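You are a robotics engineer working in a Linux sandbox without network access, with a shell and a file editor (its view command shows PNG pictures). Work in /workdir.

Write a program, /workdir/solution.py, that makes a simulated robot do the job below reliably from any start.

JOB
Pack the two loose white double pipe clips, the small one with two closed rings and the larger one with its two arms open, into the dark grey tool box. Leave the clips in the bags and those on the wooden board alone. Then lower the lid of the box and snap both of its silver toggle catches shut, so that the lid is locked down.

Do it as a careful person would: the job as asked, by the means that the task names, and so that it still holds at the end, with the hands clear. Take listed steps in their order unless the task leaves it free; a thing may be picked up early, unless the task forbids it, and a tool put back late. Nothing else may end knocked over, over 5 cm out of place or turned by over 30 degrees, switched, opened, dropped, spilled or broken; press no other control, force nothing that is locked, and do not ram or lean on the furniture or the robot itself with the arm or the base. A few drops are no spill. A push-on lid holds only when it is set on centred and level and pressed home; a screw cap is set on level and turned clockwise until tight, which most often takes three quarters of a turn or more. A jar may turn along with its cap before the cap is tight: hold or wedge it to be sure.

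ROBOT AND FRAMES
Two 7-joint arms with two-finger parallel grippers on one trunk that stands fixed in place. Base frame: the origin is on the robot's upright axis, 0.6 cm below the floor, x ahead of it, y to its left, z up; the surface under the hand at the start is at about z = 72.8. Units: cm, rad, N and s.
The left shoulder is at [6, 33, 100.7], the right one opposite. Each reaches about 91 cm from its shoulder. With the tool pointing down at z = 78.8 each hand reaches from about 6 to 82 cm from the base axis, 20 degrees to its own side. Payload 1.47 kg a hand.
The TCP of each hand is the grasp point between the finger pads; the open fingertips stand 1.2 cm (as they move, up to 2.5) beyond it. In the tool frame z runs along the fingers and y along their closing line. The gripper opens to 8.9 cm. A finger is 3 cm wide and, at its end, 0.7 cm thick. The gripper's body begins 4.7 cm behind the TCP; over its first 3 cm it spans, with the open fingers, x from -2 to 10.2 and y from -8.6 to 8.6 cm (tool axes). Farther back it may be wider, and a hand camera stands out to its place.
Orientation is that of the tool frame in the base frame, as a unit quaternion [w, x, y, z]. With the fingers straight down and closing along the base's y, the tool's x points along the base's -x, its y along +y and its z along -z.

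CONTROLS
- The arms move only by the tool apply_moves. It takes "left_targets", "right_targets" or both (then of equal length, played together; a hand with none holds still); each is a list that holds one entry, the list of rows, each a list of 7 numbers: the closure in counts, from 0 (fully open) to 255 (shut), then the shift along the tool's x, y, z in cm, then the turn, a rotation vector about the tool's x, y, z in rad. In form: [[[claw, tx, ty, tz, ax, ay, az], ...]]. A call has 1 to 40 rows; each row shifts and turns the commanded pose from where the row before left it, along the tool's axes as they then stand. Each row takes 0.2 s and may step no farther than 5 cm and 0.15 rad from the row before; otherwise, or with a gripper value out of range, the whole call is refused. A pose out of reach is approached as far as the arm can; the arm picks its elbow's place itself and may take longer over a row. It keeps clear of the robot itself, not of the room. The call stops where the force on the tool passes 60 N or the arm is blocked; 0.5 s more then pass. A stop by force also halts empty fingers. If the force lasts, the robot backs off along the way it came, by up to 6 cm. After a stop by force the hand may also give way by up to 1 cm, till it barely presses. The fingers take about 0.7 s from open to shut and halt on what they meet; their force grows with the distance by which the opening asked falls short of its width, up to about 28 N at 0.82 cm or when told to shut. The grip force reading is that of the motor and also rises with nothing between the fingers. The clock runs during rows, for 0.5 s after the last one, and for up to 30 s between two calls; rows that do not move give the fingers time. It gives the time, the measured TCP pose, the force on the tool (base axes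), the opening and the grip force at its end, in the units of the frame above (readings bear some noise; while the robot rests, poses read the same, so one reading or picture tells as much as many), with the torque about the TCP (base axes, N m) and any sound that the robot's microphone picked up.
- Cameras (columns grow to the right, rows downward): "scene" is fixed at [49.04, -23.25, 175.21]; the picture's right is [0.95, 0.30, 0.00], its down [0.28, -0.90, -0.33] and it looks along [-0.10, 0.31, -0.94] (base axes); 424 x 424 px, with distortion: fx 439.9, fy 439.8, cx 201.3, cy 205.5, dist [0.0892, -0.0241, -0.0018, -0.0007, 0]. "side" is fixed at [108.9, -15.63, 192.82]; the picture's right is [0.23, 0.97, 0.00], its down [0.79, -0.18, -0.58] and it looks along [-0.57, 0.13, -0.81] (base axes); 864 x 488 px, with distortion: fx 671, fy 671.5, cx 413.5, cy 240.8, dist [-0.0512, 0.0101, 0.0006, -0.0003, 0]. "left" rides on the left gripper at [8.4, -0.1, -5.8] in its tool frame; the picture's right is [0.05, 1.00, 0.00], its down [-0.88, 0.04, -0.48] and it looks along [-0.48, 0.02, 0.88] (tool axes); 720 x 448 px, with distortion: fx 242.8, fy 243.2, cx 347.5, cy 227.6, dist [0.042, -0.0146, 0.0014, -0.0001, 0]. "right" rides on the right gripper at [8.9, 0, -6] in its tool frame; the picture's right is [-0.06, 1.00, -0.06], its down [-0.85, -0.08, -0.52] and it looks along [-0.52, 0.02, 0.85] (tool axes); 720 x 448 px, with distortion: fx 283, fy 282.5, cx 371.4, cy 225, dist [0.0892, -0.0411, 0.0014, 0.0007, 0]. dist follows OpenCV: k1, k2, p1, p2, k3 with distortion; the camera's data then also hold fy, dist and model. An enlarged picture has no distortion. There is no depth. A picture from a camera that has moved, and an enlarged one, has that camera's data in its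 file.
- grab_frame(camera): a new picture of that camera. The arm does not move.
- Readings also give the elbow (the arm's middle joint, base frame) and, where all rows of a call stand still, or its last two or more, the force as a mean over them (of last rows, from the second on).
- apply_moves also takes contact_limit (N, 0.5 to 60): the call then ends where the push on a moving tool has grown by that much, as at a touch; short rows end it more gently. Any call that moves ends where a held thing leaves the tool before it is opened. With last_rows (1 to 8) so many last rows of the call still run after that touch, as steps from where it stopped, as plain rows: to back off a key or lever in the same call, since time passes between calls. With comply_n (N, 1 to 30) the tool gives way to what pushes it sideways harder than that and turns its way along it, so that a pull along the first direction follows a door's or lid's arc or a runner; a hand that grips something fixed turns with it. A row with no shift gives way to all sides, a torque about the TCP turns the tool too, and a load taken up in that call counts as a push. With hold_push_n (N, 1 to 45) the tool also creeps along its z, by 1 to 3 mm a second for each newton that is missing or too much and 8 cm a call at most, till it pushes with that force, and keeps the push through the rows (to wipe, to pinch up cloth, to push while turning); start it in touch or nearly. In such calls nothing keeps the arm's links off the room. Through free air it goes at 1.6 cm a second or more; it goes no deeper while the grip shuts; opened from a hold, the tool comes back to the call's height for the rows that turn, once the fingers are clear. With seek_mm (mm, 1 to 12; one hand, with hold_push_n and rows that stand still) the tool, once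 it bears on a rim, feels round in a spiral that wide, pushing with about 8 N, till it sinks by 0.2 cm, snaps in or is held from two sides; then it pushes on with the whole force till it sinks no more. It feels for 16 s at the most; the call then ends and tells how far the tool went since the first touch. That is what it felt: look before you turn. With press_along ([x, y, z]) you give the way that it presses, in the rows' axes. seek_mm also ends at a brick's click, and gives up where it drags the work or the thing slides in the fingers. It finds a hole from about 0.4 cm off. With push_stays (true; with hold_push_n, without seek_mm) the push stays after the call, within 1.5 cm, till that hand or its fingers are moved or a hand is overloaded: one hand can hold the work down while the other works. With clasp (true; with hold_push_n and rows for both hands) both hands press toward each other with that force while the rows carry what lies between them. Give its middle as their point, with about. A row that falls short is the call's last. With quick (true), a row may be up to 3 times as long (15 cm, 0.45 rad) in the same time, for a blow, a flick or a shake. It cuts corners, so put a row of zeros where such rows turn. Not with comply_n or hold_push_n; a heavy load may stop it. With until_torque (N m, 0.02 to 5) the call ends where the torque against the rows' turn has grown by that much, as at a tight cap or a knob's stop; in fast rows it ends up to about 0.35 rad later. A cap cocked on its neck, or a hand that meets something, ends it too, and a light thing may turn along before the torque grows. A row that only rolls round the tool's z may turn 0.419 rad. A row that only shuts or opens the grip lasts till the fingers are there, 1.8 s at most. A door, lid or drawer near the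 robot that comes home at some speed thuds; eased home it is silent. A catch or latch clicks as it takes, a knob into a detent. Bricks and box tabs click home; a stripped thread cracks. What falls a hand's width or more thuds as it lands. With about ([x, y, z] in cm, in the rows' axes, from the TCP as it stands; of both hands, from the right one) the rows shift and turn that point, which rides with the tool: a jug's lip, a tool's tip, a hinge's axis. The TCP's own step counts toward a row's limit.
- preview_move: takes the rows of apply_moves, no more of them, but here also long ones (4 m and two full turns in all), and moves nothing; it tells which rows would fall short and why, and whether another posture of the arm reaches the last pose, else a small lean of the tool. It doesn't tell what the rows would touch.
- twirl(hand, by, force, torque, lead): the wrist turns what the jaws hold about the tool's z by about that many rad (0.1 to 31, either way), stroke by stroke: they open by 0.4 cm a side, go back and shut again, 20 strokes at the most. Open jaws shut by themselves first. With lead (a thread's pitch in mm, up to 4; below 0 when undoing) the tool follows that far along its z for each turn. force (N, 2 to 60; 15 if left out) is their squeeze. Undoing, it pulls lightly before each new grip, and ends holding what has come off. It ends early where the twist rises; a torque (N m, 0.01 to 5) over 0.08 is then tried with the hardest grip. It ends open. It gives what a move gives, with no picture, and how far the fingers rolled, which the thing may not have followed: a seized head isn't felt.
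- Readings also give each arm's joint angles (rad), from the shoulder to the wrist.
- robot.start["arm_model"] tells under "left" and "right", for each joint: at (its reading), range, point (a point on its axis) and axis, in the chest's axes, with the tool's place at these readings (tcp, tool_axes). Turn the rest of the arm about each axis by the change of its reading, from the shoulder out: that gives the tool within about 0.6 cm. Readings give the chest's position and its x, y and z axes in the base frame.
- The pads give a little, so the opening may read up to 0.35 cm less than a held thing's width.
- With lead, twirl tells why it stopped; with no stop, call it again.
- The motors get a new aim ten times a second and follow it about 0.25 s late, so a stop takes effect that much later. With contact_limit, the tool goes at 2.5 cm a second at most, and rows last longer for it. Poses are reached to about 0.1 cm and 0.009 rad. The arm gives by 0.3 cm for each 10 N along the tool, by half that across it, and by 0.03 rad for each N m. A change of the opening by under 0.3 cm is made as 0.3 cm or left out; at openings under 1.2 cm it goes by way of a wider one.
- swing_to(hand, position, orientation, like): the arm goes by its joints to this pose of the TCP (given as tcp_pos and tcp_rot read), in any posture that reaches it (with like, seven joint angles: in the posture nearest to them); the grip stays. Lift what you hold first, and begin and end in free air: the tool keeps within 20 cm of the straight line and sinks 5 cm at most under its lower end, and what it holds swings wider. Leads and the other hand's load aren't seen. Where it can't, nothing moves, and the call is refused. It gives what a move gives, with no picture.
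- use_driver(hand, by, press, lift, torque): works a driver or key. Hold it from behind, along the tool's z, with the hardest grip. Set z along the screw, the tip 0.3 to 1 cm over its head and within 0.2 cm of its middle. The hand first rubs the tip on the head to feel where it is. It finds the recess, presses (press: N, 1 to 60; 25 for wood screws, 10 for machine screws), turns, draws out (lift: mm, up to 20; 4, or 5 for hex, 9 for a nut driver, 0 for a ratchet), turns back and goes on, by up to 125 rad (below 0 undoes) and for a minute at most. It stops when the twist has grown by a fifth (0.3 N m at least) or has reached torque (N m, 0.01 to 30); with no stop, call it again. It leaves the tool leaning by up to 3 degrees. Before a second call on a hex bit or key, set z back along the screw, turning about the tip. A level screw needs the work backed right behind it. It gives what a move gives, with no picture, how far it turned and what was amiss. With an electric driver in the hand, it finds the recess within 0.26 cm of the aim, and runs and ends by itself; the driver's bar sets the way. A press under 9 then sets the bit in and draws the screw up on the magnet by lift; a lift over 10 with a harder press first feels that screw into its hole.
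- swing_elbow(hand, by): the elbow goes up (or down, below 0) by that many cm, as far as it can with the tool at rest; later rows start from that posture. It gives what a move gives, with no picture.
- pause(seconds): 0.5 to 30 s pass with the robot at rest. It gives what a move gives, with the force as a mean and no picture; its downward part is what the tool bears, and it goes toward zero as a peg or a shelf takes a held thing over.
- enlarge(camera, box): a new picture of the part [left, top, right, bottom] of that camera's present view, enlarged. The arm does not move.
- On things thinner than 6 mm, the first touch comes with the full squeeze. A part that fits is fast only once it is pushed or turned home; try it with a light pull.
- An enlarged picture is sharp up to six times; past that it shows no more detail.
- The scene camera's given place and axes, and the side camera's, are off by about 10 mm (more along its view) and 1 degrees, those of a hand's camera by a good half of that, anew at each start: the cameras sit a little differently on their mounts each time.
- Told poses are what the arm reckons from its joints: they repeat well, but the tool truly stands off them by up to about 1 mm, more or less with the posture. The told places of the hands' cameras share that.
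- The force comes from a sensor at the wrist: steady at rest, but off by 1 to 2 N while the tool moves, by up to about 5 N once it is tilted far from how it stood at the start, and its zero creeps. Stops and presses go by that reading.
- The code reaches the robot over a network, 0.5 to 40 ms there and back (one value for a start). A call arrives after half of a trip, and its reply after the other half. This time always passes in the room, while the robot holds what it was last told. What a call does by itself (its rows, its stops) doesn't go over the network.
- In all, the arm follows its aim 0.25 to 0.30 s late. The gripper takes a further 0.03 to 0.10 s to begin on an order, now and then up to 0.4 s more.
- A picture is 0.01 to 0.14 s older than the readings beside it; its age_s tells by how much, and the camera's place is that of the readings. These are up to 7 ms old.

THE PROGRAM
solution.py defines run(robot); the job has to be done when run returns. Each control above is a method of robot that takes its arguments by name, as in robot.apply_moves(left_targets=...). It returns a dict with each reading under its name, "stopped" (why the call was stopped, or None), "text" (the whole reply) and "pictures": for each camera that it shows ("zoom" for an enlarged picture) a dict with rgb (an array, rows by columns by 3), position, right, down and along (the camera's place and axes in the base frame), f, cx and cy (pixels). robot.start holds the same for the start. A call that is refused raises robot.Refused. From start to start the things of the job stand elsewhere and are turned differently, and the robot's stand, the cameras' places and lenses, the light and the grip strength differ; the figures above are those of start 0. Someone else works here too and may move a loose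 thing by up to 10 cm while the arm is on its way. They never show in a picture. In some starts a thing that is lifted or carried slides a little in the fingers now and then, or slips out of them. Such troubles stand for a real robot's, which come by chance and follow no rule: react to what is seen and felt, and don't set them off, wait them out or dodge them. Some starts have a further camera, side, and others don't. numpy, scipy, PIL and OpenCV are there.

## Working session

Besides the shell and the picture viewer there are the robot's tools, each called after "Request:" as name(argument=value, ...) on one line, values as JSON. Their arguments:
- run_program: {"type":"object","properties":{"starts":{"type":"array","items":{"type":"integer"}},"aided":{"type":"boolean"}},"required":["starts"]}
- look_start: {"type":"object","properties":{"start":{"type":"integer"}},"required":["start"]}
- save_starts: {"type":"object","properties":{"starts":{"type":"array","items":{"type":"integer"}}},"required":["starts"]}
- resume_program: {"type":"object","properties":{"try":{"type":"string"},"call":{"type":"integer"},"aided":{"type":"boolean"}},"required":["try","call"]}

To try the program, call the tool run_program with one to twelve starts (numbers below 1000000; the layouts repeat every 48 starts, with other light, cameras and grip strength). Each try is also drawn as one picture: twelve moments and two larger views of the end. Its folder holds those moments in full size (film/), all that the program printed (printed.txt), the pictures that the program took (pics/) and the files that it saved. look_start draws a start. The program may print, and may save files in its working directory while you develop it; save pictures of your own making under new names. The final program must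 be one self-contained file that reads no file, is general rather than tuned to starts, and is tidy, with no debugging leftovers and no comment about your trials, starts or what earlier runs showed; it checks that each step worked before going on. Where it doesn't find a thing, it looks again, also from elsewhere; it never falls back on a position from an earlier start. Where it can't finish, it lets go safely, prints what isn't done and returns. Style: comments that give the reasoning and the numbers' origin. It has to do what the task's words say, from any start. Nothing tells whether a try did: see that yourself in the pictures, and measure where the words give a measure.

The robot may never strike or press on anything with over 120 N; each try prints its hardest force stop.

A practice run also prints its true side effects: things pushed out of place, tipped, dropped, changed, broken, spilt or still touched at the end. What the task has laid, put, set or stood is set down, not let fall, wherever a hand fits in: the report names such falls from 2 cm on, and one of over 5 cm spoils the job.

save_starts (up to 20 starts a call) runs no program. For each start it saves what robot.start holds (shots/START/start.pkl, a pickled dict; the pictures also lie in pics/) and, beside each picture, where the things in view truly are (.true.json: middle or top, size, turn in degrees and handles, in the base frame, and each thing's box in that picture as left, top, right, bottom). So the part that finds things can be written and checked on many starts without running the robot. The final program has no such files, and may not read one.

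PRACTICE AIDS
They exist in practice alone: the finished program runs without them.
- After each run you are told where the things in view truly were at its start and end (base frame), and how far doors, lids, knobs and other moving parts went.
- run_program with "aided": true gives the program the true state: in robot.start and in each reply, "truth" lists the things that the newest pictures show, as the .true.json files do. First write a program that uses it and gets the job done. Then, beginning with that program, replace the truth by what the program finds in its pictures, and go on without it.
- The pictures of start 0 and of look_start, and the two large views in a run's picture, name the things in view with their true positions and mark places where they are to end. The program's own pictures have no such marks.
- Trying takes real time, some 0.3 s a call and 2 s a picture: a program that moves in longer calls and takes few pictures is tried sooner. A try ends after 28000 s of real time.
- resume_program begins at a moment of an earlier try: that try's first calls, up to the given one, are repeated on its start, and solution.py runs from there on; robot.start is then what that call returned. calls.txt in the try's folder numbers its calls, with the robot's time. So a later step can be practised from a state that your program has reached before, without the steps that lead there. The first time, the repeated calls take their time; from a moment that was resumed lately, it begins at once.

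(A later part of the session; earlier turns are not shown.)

```bash
cd /workdir && ls && ls dev && wc -l src/*.py && cat dev/fake.py && cat dev/e_plan.py && cat dev/build.py
```

```text
dev
pics
runs
shots
solution.py
src
start0
build.py
cal.pkl
data.py
e_cal.py
e_clip.py
e_closed.py
e_fit.py
e_hull.py
e_match.py
e_off.py
e_plan.py
e_rim.py
e_shape.py
e_view.py
ed.py
fake.py
kin.py
lg.sh
lib0.py
mont.py
ov.py
p_false.py
p_fault.py
p_rel.py
rv.py
summ.py
t_collect.py
w_log.py
why.py
  431 src/10_motion.py
  125 src/20_camera.py
  221 src/30_box.py
  131 src/40_clips.py
  205 src/50_holds.py
  510 src/60_job.py
 1623 total
"""Kinematic stand-in for the robot, to try the planner offline."""
import pickle,numpy as np,json,glob
from scipy.spatial.transform import Rotation as Rot
class Fake:
    class Refused(Exception): pass
    def __init__(s,S,n):
        s.S=S; s.start=pickle.load(open(f'/workdir/shots/{n}/start.pkl','rb'))
        T={}
        for f in glob.glob(f'/workdir/shots/{n}/pics/*.true.json'):
            for t in json.load(open(f))['things']: T[t['name']]=t
        s.start['truth']=list(T.values())
        s.ch={h:S.Chain(s.start,h) for h in ('left','right')}; s.q={h:c.zero.copy() for h,c in s.ch.items()}
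        s.cmd={h:c.forward(s.q[h])[0] for h,c in s.ch.items()}; s.op={h:8.9 for h in s.ch}; s.t=0; s.calls=0; s.width=0
    def rd(s):
        r=dict(stopped=None,text='',time=round(s.t,1)); s.calls+=1
        for h,c in s.ch.items():
            p,R=c.forward(s.q[h])[0]
            r.update({h+'_tcp_pos':p,h+'_tcp_rot':Rot.from_matrix(R).as_quat(scalar_first=True),h+'_joint angles':s.q[h],h+'_opening':s.op[h],h+'_force':[0,0,0]})
        return r
    def apply_moves(s,left_targets=None,right_targets=None,**kw):
        for h,t in (('left',left_targets),('right',right_targets)):
            if not t: continue
            assert 1<=len(t[0])<=40
            for row in t[0]:
                assert np.linalg.norm(row[1:4])<=5 and np.linalg.norm(row[4:])<=.15,row
                p,R=s.cmd[h]; s.cmd[h]=(p+R@row[1:4],R@s.S.turn(row[4:])); q=s.ch[h].track(s.q[h],s.cmd[h]); assert q is not None
                s.q[h]=q; s.op[h]=8.9*(1-row[0]/255); s.t+=.2
        s.t+=.5
        return s.rd()
    def preview_move(s,**kw):
        assert 1<=len(list(kw.values())[0][0])<=40
        return dict(text='ok')
    def swing_elbow(s,hand,by):
        s.q[hand]=s.ch[hand].elbow_up(s.cmd[hand]); return s.rd()
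    def enlarge(s,camera,box): return dict(pictures=dict(zoom=None))
"""Planner only: perception and touch are stubbed by the truth."""
import sys,time,os; os.environ['OMP_NUM_THREADS']='1'; os.environ['OPENBLAS_NUM_THREADS']='1'; sys.path.insert(0,'/workdir/dev')
import numpy as np, build; S=build.module(); from fake import Fake; from ov import truebox; from summ import truth
np.set_printoptions(precision=2,suppress=True,linewidth=200)
class Any(float):
    def __sub__(s,o): return 0.
_grip=S.Arm.grip
def grip(a,o): _grip(a,max(o,getattr(a,'w',0))); return Any()
S.Arm.grip=grip
def feel(a,pose,*k): a.move(S.line(a.pose,pose)); return 0.
S.Arm.feel=feel
for nm in ('lid_clamp','lid_pinch'):
    def mk(f,nm):
        def g(b,*a): h=f(b,*a); h.tag=nm[4:]+str(tuple(round(float(x),2) for x in a)).replace(' ',''); return h
        return g
    setattr(S,nm,mk(getattr(S,nm),nm))
def one(s,seed=None):
    r=Fake(S,s); tb=truebox(s); T=truth(s); rng=np.random.default_rng(seed); out=[]; d=np.zeros(3)
    if seed is not None: d[:2]=rng.uniform(-4,4,2); tb[:2]+=d[:2]; tb[3]+=rng.uniform(-.2,.2)+(np.pi if '-r' in sys.argv else 0)
    class J(S.Job):
        def picture(j,*a): return None
        def survey(j):
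            j.aim(j.right,[np.r_[45,-38,j.start_height+8]],np.r_[55,-18,j.start_height-45]); j.aim(j.left,[np.r_[52,12,j.start_height+8]],np.r_[54,8,j.start_height-45])
            j.box=S.Box([*tb[[0,1,3,4,5]],S.LID_OPEN],tb[2]); j.table_felt=True
        def find_clip(j,k,*a):
            t=T[k+' double pipe clip']; p=np.r_[t['centre'][:2],tb[2]]+d
            while S.gap_to_blocks(np.array([[*p+S.UP,0]]),[j.box.body_block()])<4.5: p[1]-=.2
            j.c=S.Clip(k,'flat',p,np.radians(t['yaw']) if seed is None else rng.uniform(0,6.3),t['size'][0],1,1); j.look_down(p,28,11); S.match_clips=lambda v,k,c,*a:[S.Clip(k,'flat',c,S.bearing(j.c.along),6,1,1)]; return j.c,None
        def approach_clip(j,*a):
            arm,g=super().approach_clip(*a); arm.w=g.width; out.append(f'{arm.hand[0]}{g.cost:.1f}'); return arm,g
        def pack(j,k):
            if '-k' in sys.argv: return
            super().pack(k); j.left.w=j.right.w=0
            if len(j.packed)==2: out.append('d%.0f'%np.linalg.norm(np.subtract(*j.packed.values())))
        def go(j,arm,pose,then=()):
            ok=super().go(arm,pose,then); h=sys._getframe(1).f_locals.get('hold')
            if ok and h: out.append(arm.hand[0]+'-'+h.tag)
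            return ok
        def approach_catch(j,side,*a):
            r=arm,leg,p=super().approach_catch(side,*a); z=leg.path[-1][1][:,2]@j.box.axes; h=(S.backed(p,-2.5)[0]-j.box.foot)@j.box.axes/j.box.length; out.append(f'{arm.hand[0]}({z[1]:.1f},{z[0]:.1f})h{abs(h[0]):.2f},{h[1]:.1f},{np.arccos(-p[1][2,2]*.99999):.1f}'); return r
        def attempt(j,n,step,*a):
            try: step(*a)
            except S.Setback as e:
                out.append('!!'+str(e)); j.left.w=j.right.w=0; j.left.grasp=j.right.grasp=None; j.on_lid={}
                if 'lid' in step.__name__: j.box=j.box.with_lid(0)
            return True
    S.refit_box=lambda b,v,search:(b,1.); S.free_ground=lambda v,c:(lambda p:np.full(len(p),9.))
    rd=r.rd; r.rd=lambda:dict(rd(),heard='click')
    t=time.time(); J0=S.Job; S.Job=J; S.print=lambda *a:None
    try: S.run(r)
    finally: S.Job=J0
    return f'{s} {tb[:2].round()} {np.degrees(tb[3]):.0f} '+' '.join(out)+f' T{r.t:.0f} cpu{time.time()-t:.0f}'
def job(a): return one(*a)
if __name__=='__main__':
    from multiprocessing import Pool
    L=[int(x) for x in sys.argv[1:] if x.isdigit()] or list(range(36))+[1000]
    seed=next((int(x[2:]) for x in sys.argv if x.startswith('-s')),None)
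    with Pool(2) as p:
        for o in p.imap(job,[(s,None if seed is None else seed*2000+s) for s in L]):
            if '-q' not in sys.argv or '!!' in o: print(o,flush=True)
import glob,types,sys
def source(extra=()):
    return ''.join(open(f).read() for f in sorted(glob.glob('/workdir/src/*.py'))+list(extra))
def module():
    open('/tmp/sol.py','w').write(source()); sys.path.insert(0,'/tmp'); import sol; return sol
if __name__=='__main__':
    open('/workdir/solution.py','w').write(source(sys.argv[1:]))
```

```bash
cd /workdir && cat src/10_motion.py src/20_camera.py
```

```text
import itertools

import cv2
import numpy as np
from scipy.optimize import least_squares

UP = np.array([0.0, 0.0, 1.0])


class Setback(Exception):
    """A step did not work out; the caller may look again and retry."""


# --------------------------------------------------------------------------- geometry
# A pose is (position, rotation matrix with the tool's axes as columns).
# A block is (middle, axes as columns, half sizes). A ball is a row [x, y, z, radius].

def unit(v):
    return np.asarray(v, float) / np.linalg.norm(v)


def heading(angle):
    return np.array([np.cos(angle), np.sin(angle), 0.0])


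def bearing(v):
    return np.arctan2(v[1], v[0])


def turn(vector):
    return cv2.Rodrigues(np.asarray(vector, float))[0]


def turn_vector(matrix):
    return cv2.Rodrigues(np.ascontiguousarray(matrix))[0].ravel()


def frame(z, x):
    """Tool axes with the fingers along z and the camera's side as near to x as can be."""
    z = unit(z)
    x = unit(x - np.dot(x, z) * z)
    return np.column_stack([x, np.cross(z, x), z])


def shifted(pose, by):
    return pose[0] + by, pose[1]


def backed(pose, distance):
    return shifted(pose, -distance * pose[1][:, 2])


def line(*poses, step=4.0):
    """Poses along straight legs, one per row and without the first; a row may go 5 cm and 0.15 rad."""
    path = []
    for (p0, R0), (p1, R1) in zip(poses, poses[1:]):
        vector = turn_vector(R0.T @ R1)
        rows = int(max(np.linalg.norm(p1 - p0) / step, np.linalg.norm(vector) / 0.14)) + 1
        path += [(p0 + (p1 - p0) * t, R0 @ turn(vector * t)) for t in np.arange(1, rows + 1) / rows]
    return path


def nearest(path, pose):
    return int(np.argmin([np.linalg.norm(p - pose[0]) for p, _ in path]))


def block(origin, axes, *spans):
    """The block that covers a (from, to) span along each of the axes, counted from the origin."""
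    spans = np.array(spans, float)
    return origin + axes @ spans.mean(axis=1), axes, np.abs(spans[:, 1] - spans[:, 0]) / 2


def placed(balls, pose):
    """Balls given in the tool's frame, in the base frame."""
    return np.column_stack([balls[:, :3] @ pose[1].T + pose[0], balls[:, 3]])


def gap_to_blocks(balls, blocks):
    if not blocks:
        return np.inf
    middles, axes, halves = (np.array(part) for part in zip(*blocks))
    out = np.abs((balls[None, :, :3] - middles[:, None]) @ axes) - halves[:, None]
    distance = np.linalg.norm(np.maximum(out, 0), axis=2) + np.minimum(out.max(axis=2), 0)
    return (distance - balls[:, 3]).min()


def gap_between(balls, others):
    distance = np.linalg.norm(balls[:, None, :3] - others[None, :, :3], axis=2)
    return (distance - balls[:, 3:] - others[:, 3]).min()


# --------------------------------------------------------------------------- the robot's shape
FULL_OPENING = 8.9
WRIST_TO_TCP = 24.7     # along the tool's z, from the arm model
WRIST_REACH = 73.0      # from the shoulder, likewise
# The plate that carries both arms, and the mast between them, measured in the side camera's picture.
TRUNK = [block(np.zeros(3), np.eye(3), (-14, 17), (-46, 46), (60, 75)),
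         block(np.zeros(3), np.eye(3), (-14, -7), (-3, 3), (60, 220))]


def fingertip(opening):
    """How far the fingertips stand beyond the TCP: they swing forward as the linkage shuts."""
    return float(np.interp(opening, [2.2, 4.4, 6.7, FULL_OPENING], [2.5, 2.35, 1.95, 1.2]))


def hand_balls(pose, opening):
    """The fingers and the rest of the hand as two sets of balls, measured from pictures of its profile."""
    tip, pad = fingertip(opening), opening / 2
    knuckle = np.interp(opening, [0, FULL_OPENING], [4.6, 7.9])
    knuckle_z = -np.interp(opening, [0, 4.4, FULL_OPENING], [3.9, 4.8, 6.7])
    fingers, body = [], [(0, 0, -16.5, 4.2), (9.4, 0, -7.2, 2.3), (5.8, 0, -10, 1.0)]
    for side in (-1, 1):
        fingers += [(x, side * (pad + 0.35), tip - 0.4, 0.4) for x in (-1.15, 0, 1.15)]
        fingers += [(x, side * (pad + 0.6), tip - back, 0.6) for x in (-0.95, 0.95) for back in (1.9, 3.2)]
        body += [(x, side * (pad + 1.0), tip - 4.7, 0.9) for x in (-0.7, 0.7)]
        body += [(0, side * knuckle, knuckle_z, 0.9),
                 (0, side * (pad + 1 + knuckle) / 2, (tip - 4.7 + knuckle_z) / 2, 1.0)]
        body += [(x, side * y, -5.8, 1.4) for x in (-1.3, 1.3) for y in (1.3, 3.9)]
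        body += [(x, side * 2.8, -8.5, 2.4) for x in (-0.7, 0.7)]
        body += [(0, side * 1.5, -12, 3.6), (0, side * 4.2, -16.5, 1.2)]
        body += [(-4.3, side * 0.6, z, 1.5) for z in (-9.3, -10.9)]
    return placed(np.array(fingers), pose), placed(np.array(body), pose)


class Chain:
    """Kinematics of one arm, from robot.start["arm_model"]."""

    def __init__(self, start, hand):
        model = start["arm_model"][hand]
        axes, origin = np.array(start["chest axes"], float), np.array(start["chest position"], float)
        self.zero = np.array(model["at"])
        self.points = np.array(model["point"]) @ axes + origin
        self.axes = np.array([unit(axis) for axis in np.array(model["axis"]) @ axes])
        self.tool = np.array(model["tcp"]) @ axes + origin, turn(turn_vector((np.array(model["tool_axes"]) @ axes).T))
        self.shoulder = self.points[0]
        # Plans stay 0.1 rad inside each range. The elbow also keeps off full stretch (0.4 rad by the
        # model), and neither it nor the wrist folds so far that the arm would meet itself.
        low, high = np.array(model["range"]).T
        self.low = np.maximum(low + 0.1, [-9, -1.7, -9, 0.6, -9, -9, -9])
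        self.high = np.minimum(high - 0.1, [9, 1.7, 9, 2.85, 9, 2.5, 9])

    def forward(self, q):
        """The tool's pose, and a point and the axis of each joint."""
        R, t = np.eye(3), np.zeros(3)
        points, axes = np.empty((7, 3)), np.empty((7, 3))
        for i, change in enumerate(q - self.zero):
            points[i], axes[i] = R @ self.points[i] + t, R @ self.axes[i]
            R = R @ turn(self.axes[i] * change)
            t = points[i] - R @ self.points[i]
        return (R @ self.tool[0] + t, R @ self.tool[1]), points, axes

    def track(self, q, pose, free=1.0, rounds=12):
        """The joints after the least motion from q to the pose, as the controller does it; None if out of reach."""
        for _ in range(rounds):
            (p, R), points, axes = self.forward(q)
            error = np.r_[(pose[0] - p) / 30, turn_vector(pose[1] @ R.T)]    # 30 cm weigh as much as 1 rad
            if np.linalg.norm(error) < 2e-3:
                return q
            J = np.vstack([np.cross(axes, p - points).T / 30, axes.T]) * free
            change = J.T @ np.linalg.solve(J @ J.T + 5e-4 * np.eye(6), error)
            q = q + change * min(1.0, 0.3 / np.abs(change).max())
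        return None

    def folded(self, angle):
        """A posture with the hand high up and drawn in, pointing down, at this bearing from the shoulder."""
        return np.array([angle * np.sign(self.axes[0, 2]), -0.7, 0, 1.55, 0, 2.0, 0])

    def elbow_up(self, pose):
        """The posture for a pose with the elbow straight above the arm (joint 3 at zero), or None."""
        p, R = pose
        wrist = p - WRIST_TO_TCP * R[:, 2] - self.shoulder
        if np.linalg.norm(wrist) > WRIST_REACH:
            return None
        q = self.folded(bearing(wrist)) + [0, 0.7, 0, 0.2, 0, -0.8, 0]
        p0, R0 = self.forward(q)[0]
        # Tilt and roll are blended in apart, so that the last joint takes the short way from its middle.
        tilt = np.cross(R0[:, 2], R[:, 2])
        tilt *= np.arccos(np.clip(R0[:, 2] @ R[:, 2], -1, 1)) / max(np.linalg.norm(tilt), 1e-9)
        roll = turn_vector((turn(tilt) @ R0).T @ R)
        for t in (0.25, 0.5, 0.75, 1.0):
            q = self.track(q, (p0 + (p - p0) * t, turn(tilt * t) @ R0 @ turn(roll * t)),
                           free=np.array([1, 1, 0, 1, 1, 1, 1]), rounds=20)
            if q is None:
                return None
        q[6] = (q[6] + np.pi) % (2 * np.pi) - np.pi
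        return q if self.slack(q) > 0 else None

    def slack(self, q):
        return min((q - self.low).min(), (self.high - q).min())

    def balls(self, q):
        """Column with upper arm, and forearm with wrist. The links bulge sideways at elbow and wrist."""
        (p, R), points, axes = self.forward(q)
        shoulder, elbow, wrist = points[1], points[3], points[5]
        along = axes[4] * np.sign(axes[4] @ (wrist - elbow))
        upper = [[*(shoulder - UP * drop), 7.0] for drop in (10, 20)]
        upper += [[*(shoulder + (elbow - shoulder) * t), 8.5] for t in (0, 0.33, 0.67, 1)]
        fore = [[*(wrist - along * back), 5.5] for back in (18, 24, 30)]
        fore += [[*(wrist - along * back + axes[5] * side), 4.8] for back in (0, 6, 12) for side in (-4, 4)]
        fore += [[*(p - R[:, 2] * back), 4.8] for back in (21, 25.5)]
        return np.array(upper), np.array(fore)


class Leg:
    """A stretch of a planned move: its poses, the opening meanwhile, and what to keep how far off."""

    def __init__(self, path, opening, blocks, margin, touched=()):
        self.path, self.opening, self.margin = path, opening, margin
        self.blocks = list(blocks)
        self.touched = list(touched)    # blocks that the fingers, but nothing else, may touch


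def poses_of(legs):
    return [pose for leg in legs for pose in leg.path]


class Arm:
    """Moves one arm, and plans its moves beforehand, because the controller does not keep off the room."""

    def __init__(self, robot, hand, readings):
        self.robot, self.hand = robot, hand
        self.readings = readings    # shared by both arms, as each call reports on both
        self.chain = Chain(robot.start, hand)
        self.pose = self.measured    # the pose from which the next rows count
        self.asked = FULL_OPENING
        self.grasp = None    # how it holds a clip, if it does
        self.other = None
        self.heard = ""

    @property
    def measured(self):
        w, *v = self.readings[self.hand + "_tcp_rot"]
        sine = max(np.linalg.norm(v), 1e-9)
        return (np.array(self.readings[self.hand + "_tcp_pos"], float),
                turn(np.array(v) / sine * 2 * np.arctan2(sine, w)))

    @property
    def joints(self):
        return np.array(self.readings[self.hand + "_joint angles"], float)

    @property
    def opening(self):
        return self.readings[self.hand + "_opening"]

    @property
    def force(self):
        return np.array(self.readings[self.hand + "_force"], float)

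    def balls(self):
        return np.vstack([*self.chain.balls(self.joints), *hand_balls(self.measured, self.opening)])

    # ---- moving

    def rows(self, path, openings):
        return [[int(round(255 * np.clip(1 - opening / FULL_OPENING, 0, 1))),
                 *(R0.T @ (p1 - p0)).tolist(), *turn_vector(R0.T @ R1).tolist()]
                for (p0, R0), (p1, R1), opening in zip([self.pose] + path, path, openings)]

    def follow(self, path, openings=None, **options):
        """Play the poses, one per row. Returns why the move was stopped, or None."""
        if openings is None:
            openings = [self.asked] * len(path)
        rows, stopped = self.rows(path, openings), None
        while rows and not stopped:
            reply = self.robot.apply_moves(**{self.hand + "_targets": [rows[:40]]}, **options)
            self.readings.update(reply)
            self.heard += str(reply.get("heard") or "")
            stopped, rows = reply["stopped"], rows[40:]
        self.asked = openings[-1]
        # Counting on from the measured place keeps errors from adding up. The rows' axes are the commanded ones,
        # unless the hand is turned off them by more than its 0.01 rad of play.
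        p, R = self.measured
        self.pose = p, R if stopped or not self.is_at((p, path[-1][1]), 0.13) else path[-1][1]
        return stopped

    def is_at(self, pose, within):
        """Whether the hand is within so many cm of the pose; a turn counts by its effect 12 cm away."""
        p, R = self.measured
        return max(np.linalg.norm(p - pose[0]), 12 * np.linalg.norm(turn_vector(R.T @ pose[1]))) < within

    def move(self, path, within=0.9, **options):
        """Follow a path that has to be free, and check that the hand got to its end."""
        stopped = self.follow(path, **options)
        if stopped or not self.is_at(path[-1], within):
            raise Setback(f"the {self.hand} hand did not get to its aim ({stopped or 'it fell short'})")

    def grip(self, opening):
        self.follow([self.pose], [opening])
        return self.opening

    def feel(self, pose, way, careful, slow, limit=4.0):
        """Go along the way through the pose until a touch. Returns how far short of it that came, or None.

        The last cm (careful) are watched for a touch, and those around the pose (slow) are crept, as a stop
        acts 0.25 s late. The limit in N lies above the 2 N by which the reading is off while moving.
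        """
        first, second, last = (shifted(pose, way * distance) for distance in (-careful, -slow, min(slow, 1.5)))
        if (first[0] - self.pose[0]) @ way > 0.5 and self.follow(line(self.pose, first, step=2.5)):
            return None
        if not self.follow(line(self.pose, second, step=0.5) + line(second, last, step=0.12), contact_limit=limit):
            return None
        return (pose[0] - self.measured[0]) @ way

    def bear_down(self, force):
        """Press down, and keep that up until this hand is moved again.

        Giving way, the arm also pushes outward, so the press leans a little toward its shoulder.
        """
        p, R = self.pose
        way = unit(-UP - 0.1 * heading(bearing(p - self.chain.shoulder)))
        self.follow([self.pose] * 5, hold_push_n=force, push_stays=True, press_along=(way @ R).tolist())

    def ease_off(self, pose):
        """Go to a free pose after a push. The first try falls short by as much as the arm had given way."""
        for _ in range(2):
            if not self.is_at(pose, 0.3):
                self.follow(line(self.pose, pose, step=2.0))

    def raise_elbow(self, blocks):
        """Least-motion tracking lets the elbow wander sideways; bring it back up where there is room."""
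        best = self.chain.elbow_up(self.pose)
        if best is None:
            return
        sag = self.chain.forward(best)[1][3, 2] - self.chain.forward(self.joints)[1][3, 2]
        postures = [self.joints + (best - self.joints) * t for t in (0.33, 0.67, 1)]
        if sag > 1.5 and all(gap_to_blocks(np.vstack(self.chain.balls(q)), blocks) > 1 for q in postures):
            try:
                self.readings.update(self.robot.swing_elbow(hand=self.hand, by=float(min(sag, 20))))
            except self.robot.Refused:
                pass    # the plans start from the measured posture either way

    # ---- planning

    def room(self, q, pose, leg, others):
        """The least gap in cm between this arm and anything that it must not touch."""
        upper, fore = self.chain.balls(q)
        fingers, body = hand_balls(pose, leg.opening)
        if self.grasp:
            body = np.vstack([body, placed(self.grasp.load, pose)])
        outer = np.vstack([fore, body, fingers])
        # The controller holds some distance of its own from the robot's parts, 2 cm at the least.
        own = min(gap_between(np.vstack([upper, outer]), others), gap_between(np.vstack([body, fingers]), upper),
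                  gap_to_blocks(outer, TRUNK)) - 2
        return min(gap_to_blocks(np.vstack([upper[3:], fore, body]), leg.blocks + leg.touched),
                   gap_to_blocks(fingers, leg.blocks), own + leg.margin)

    def rehearse(self, q, legs, others, allowed=np.inf):
        """Play the legs on the model. Gives the last posture, or None if they cannot be done.

        A move that begins in a tight place may keep the gap that it has there (allowed) until it is out.
        """
        for leg in legs:
            for pose in leg.path:
                before, q = q, self.chain.track(q, pose)
                # A joint that leaps within one row means a singular posture.
                if q is None or np.abs(q - before).max() > 0.5:
                    return None
                room, slack = self.room(q, pose, leg, others), self.chain.slack(q)
                if room < min(leg.margin, allowed) or slack < min(0, self.chain.slack(before)):
                    return None
                allowed = max(allowed, room - 0.2)
        return q

    def ways(self, goal):
        """Paths from here to the goal: direct ones, ones over the top, and ones by way of a drawn-in arm."""
        def swing(q0, q1):
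            count = int(np.abs(q1 - q0).max() / 0.02) + 2
            return [self.chain.forward(q0 + (q1 - q0) * t)[0] for t in np.linspace(0, 1, count)]

        def thinned(poses):
            kept = [poses[0]]
            for pose, after in zip(poses[1:], poses[2:]):
                if len(line(kept[-1], after)) > 1:
                    kept.append(pose)
            return line(self.pose, *kept[1:], goal)

        top = max(self.pose[0][2], goal[0][2])
        ends = []
        for height in (None, top, top + 8, top + 16, top + 26):
            first, last = (pose if height is None else shifted(pose, UP * (height - pose[0][2]))
                           for pose in (self.pose, goal))
            q0, q1 = self.chain.track(self.joints, first, rounds=30), self.chain.elbow_up(last)
            if q0 is not None and q1 is not None:
                ends.append((line(self.pose, first), q0, q1, line(last, goal)))
                turning = swing(q0, q1)
                straight = [(p, R) for p, (_, R) in zip(np.linspace(first[0], last[0], len(turning)), turning)]
                for middle in (straight, turning):
                    yield thinned([self.pose] + ends[-1][0] + middle + ends[-1][3])
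        for (rise, q0, _, _), (_, _, q1, sink) in itertools.product(ends[::2], repeat=2):
            outward = np.sign(self.chain.shoulder[1])
            for angle in (0.0, 0.6 * outward, -0.6 * outward):
                via = self.chain.folded(angle)
                yield thinned([self.pose] + rise + swing(q0, via) + swing(via, q1) + sink)

    def route(self, goal, blocks, then=()):
        """A path to the goal that keeps 1.5 cm off the blocks and leaves a posture fit for the legs after it."""
        arrival, others = Leg([goal], self.opening, blocks, 1.5), self.other.balls()
        if not self.can_do(goal, [arrival, *then], others):
            return None
        allowed, refusals = self.room(self.joints, self.pose, arrival, others) - 0.2, 0
        for path in self.ways(goal):
            arrived = self.rehearse(self.joints, [Leg(path, self.opening, blocks, 1.5)], others, allowed)
            if arrived is not None and self.rehearse(arrived, then, others) is not None:
                if self.accepts(path, poses_of(then)):
                    return path
                refusals += 1
                if refusals == 3:    # then it is the goal that the controller objects to
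                    break
        return None

    def accepts(self, *paths):
        """Whether the controller would follow the paths in full; they are thinned to the 40 rows that it takes."""
        poses = [pose for path in paths for pose in path[::-(len(path) // 20 + 1)][::-1]]
        reply = self.robot.preview_move(**{self.hand + "_targets": [self.rows(poses, [self.asked] * len(poses))]})
        return "fall short" not in reply["text"]

    def can_do(self, begin, legs, others=None):
        """Whether the legs can be done when begun elbow up; by default, with the other arm out of the way."""
        if others is None:
            others = self.other.balls()[:3]    # its fixed column
        q = self.chain.elbow_up(begin)
        return q is not None and self.rehearse(q, legs, others) is not None

    def swept(self, begin, legs, only_last=False):
        """The balls that arm and hand fill along legs which they can do."""
        q, balls = self.chain.elbow_up(begin), []
        for leg in legs:
            for pose in leg.path:
                q = self.chain.track(q, pose)
                balls.append(np.vstack([*self.chain.balls(q), *hand_balls(pose, leg.opening)]))
        return balls[-1] if only_last else np.vstack(balls[::6] + balls[-1:])


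# --------------------------------------------------------------------------- cameras

class Camera:
    """A hand's camera: its told place on the tool, and the error of that place as far as it is known."""

    def __init__(self, picture, pose):
        p, R = pose
        self.offset = R.T @ (np.array(picture["position"]) - p)
        self.axes = R.T @ np.column_stack([picture["right"], picture["down"], picture["along"]])
        self.f, self.centre = picture["f"], np.array([picture["cx"], picture["cy"]])
        self.size = np.array(picture["rgb"].shape[1::-1])
        # The fingers fill the bottom of the picture, so the free view's middle lies above the picture's.
        self.sight = frame(self.axes[:, 2] - 0.15 * self.axes[:, 1], np.array([1.0, 0.0, 0.0]))
        self.error = np.zeros(6)    # a shift and a turn, in the camera's axes


class View:
    """An enlarged (hence undistorted) picture of a hand's camera."""

    def __init__(self, picture, camera, hidden_by=()):
        self.rgb, self.camera = np.ascontiguousarray(picture["rgb"]), camera
        self.f, self.centre = picture["f"], np.array([picture["cx"], picture["cy"]])
        self.told = (np.array(picture["position"], float),
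                     np.column_stack([picture["right"], picture["down"], picture["along"]]))
        self.place(camera.error)
        # The robot's own parts, as balls, are masked out.
        self.free = np.ones(self.rgb.shape[:2], np.uint8)
        for ball in hidden_by:
            depth = (ball[:3] - self.eye) @ self.axes[:, 2]
            if depth > ball[3] + 0.5:
                radius = self.f * (ball[3] + 0.3) * np.linalg.norm(ball[:3] - self.eye) / depth ** 2
                cv2.circle(self.free, self.project(ball[:3]).astype(int).tolist(), int(radius), 0, -1)

    def place(self, error):
        eye, axes = self.told
        self.eye, self.axes = eye + axes @ error[:3], axes @ turn(error[3:])

    def project(self, points):
        local = (points - self.eye) @ self.axes
        return np.clip(self.centre + self.f * local[..., :2] / np.maximum(local[..., 2:], 1e-3), -3e4, 3e4)

    def sample(self, image, pixels):
        """The image's values at a two-dimensional array of pixels; zero outside."""
        return cv2.remap(image, pixels.astype(np.float32), None, cv2.INTER_LINEAR)

    def colours(self, points):
        """The colours at a grid of points, and which of them are in sight."""
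        pixels = self.project(points)
        return self.sample(self.rgb, pixels), self.sample(self.free * 255, pixels) == 255


def level_grid(xs, ys, z, cell):
    """Points on a level plane; rows run along y and columns along x."""
    x, y = np.meshgrid(np.arange(*xs, cell), np.arange(*ys, cell))
    return np.dstack([x, y, np.full(x.shape, z)])


def landmarks(view):
    """Distinct spots, as directions in the camera's axes with their descriptors.

    They are taken from the picture as it would look straight down, where the table's grain is alike in all views.
    """
    cell = 1 / 300    # about one pixel of the unenlarged camera
    rays = level_grid((-1, 1), (-1.5, 1.5), -1.0, cell)
    rgb, seen = view.colours(view.eye + rays)
    grey = cv2.createCLAHE(2.5, (8, 8)).apply(cv2.cvtColor(rgb, cv2.COLOR_RGB2GRAY))
    sift = cv2.SIFT_create(2500, contrastThreshold=0.012, enable_precise_upscale=True)
    spots = {spot.pt: spot.size for spot in sift.detect(grey, cv2.erode(seen.astype(np.uint8), np.ones((11, 11))))}
    spots, descriptors = sift.compute(grey, [cv2.KeyPoint(x, y, size, 0) for (x, y), size in spots.items()])
    if len(spots) < 2:
        return np.zeros((2, 3)), np.zeros((2, 128), np.float32)
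    return (rays[0, 0] + np.array([(*spot.pt, 0) for spot in spots]) * cell) @ view.axes, descriptors


def calibrate(views, touched=None):
    """Correct the cameras' places until the rays to matching spots meet. Returns the table's height, or None."""
    cameras = list(dict.fromkeys(view.camera for view in views))
    spots = [landmarks(view) for view in views]
    pairs, rays = [], []
    for i, j in itertools.combinations(range(len(views)), 2):
        if np.linalg.norm(views[i].eye - views[j].eye) > 8:    # a shorter base tells too little depth
            for best, second in cv2.BFMatcher().knnMatch(spots[i][1], spots[j][1], k=2):
                if best.distance < 0.75 * second.distance:
                    pairs.append((i, j))
                    rays.append((unit(spots[i][0][best.queryIdx]), unit(spots[j][0][best.trainIdx])))
    if len(pairs) < 100:
        return None
    pairs, rays = np.array(pairs), np.array(rays)

    def meet(errors):
        """For each pair of rays: by how many mrad they miss each other, and the height where they pass."""
        for view in views:
            view.place(errors.reshape(-1, 6)[cameras.index(view.camera)])
        eyes = np.array([view.eye for view in views])[pairs]
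        ways = np.einsum("nkij,nkj->nki", np.array([view.axes for view in views])[pairs], rays)
        base, normal = eyes[:, 1] - eyes[:, 0], np.cross(ways[:, 0], ways[:, 1])
        planes = np.cross(base[:, None], ways)
        miss = 1e3 * np.sum(base * normal, axis=1) / np.sqrt(np.sum(planes ** 2, axis=(1, 2)))
        distance = np.sum(planes[:, 1] * normal, axis=1) / np.sum(normal ** 2, axis=1)
        return miss, eyes[:, 0, 2] + distance * ways[:, 0, 2]

    def misfit(errors):
        miss, heights = meet(errors)
        # The cameras' error along their view shows only weakly in the pictures; a touched height settles it.
        off_level = 0 if on_table is None or touched is None else heights[on_table].mean() - touched
        return np.r_[miss / np.sqrt(1 + np.abs(miss) / (limit / 4)), 2 * errors / spread, 300 * off_level]

    spread = np.tile([0.5, 0.5, 0.7, 0.01, 0.01, 0.01], len(cameras))    # the stated error of the cameras' places
    errors, on_table = np.concatenate([camera.error for camera in cameras]), None
    for limit in (50, 10, 3, 3):    # false matches are weeded out as the fit tightens; a pixel is about 3 mrad
        miss, heights = meet(errors)
        good = np.abs(miss) < limit
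        pairs, rays = pairs[good], rays[good]
        if limit < 10:
            # The table is the level at which most spots lie, within the arms' working range.
            near = np.abs(heights[good, None] - np.arange(50, 105, 0.1)) < 0.3
            on_table = near[:, near.sum(axis=0).argmax()]
            if on_table.sum() < 30:
                return None
        errors = least_squares(misfit, errors, x_scale=spread).x
    for camera, error in zip(cameras, errors.reshape(-1, 6)):
        camera.error = error
    return float(np.median(meet(errors)[1][on_table]))
```

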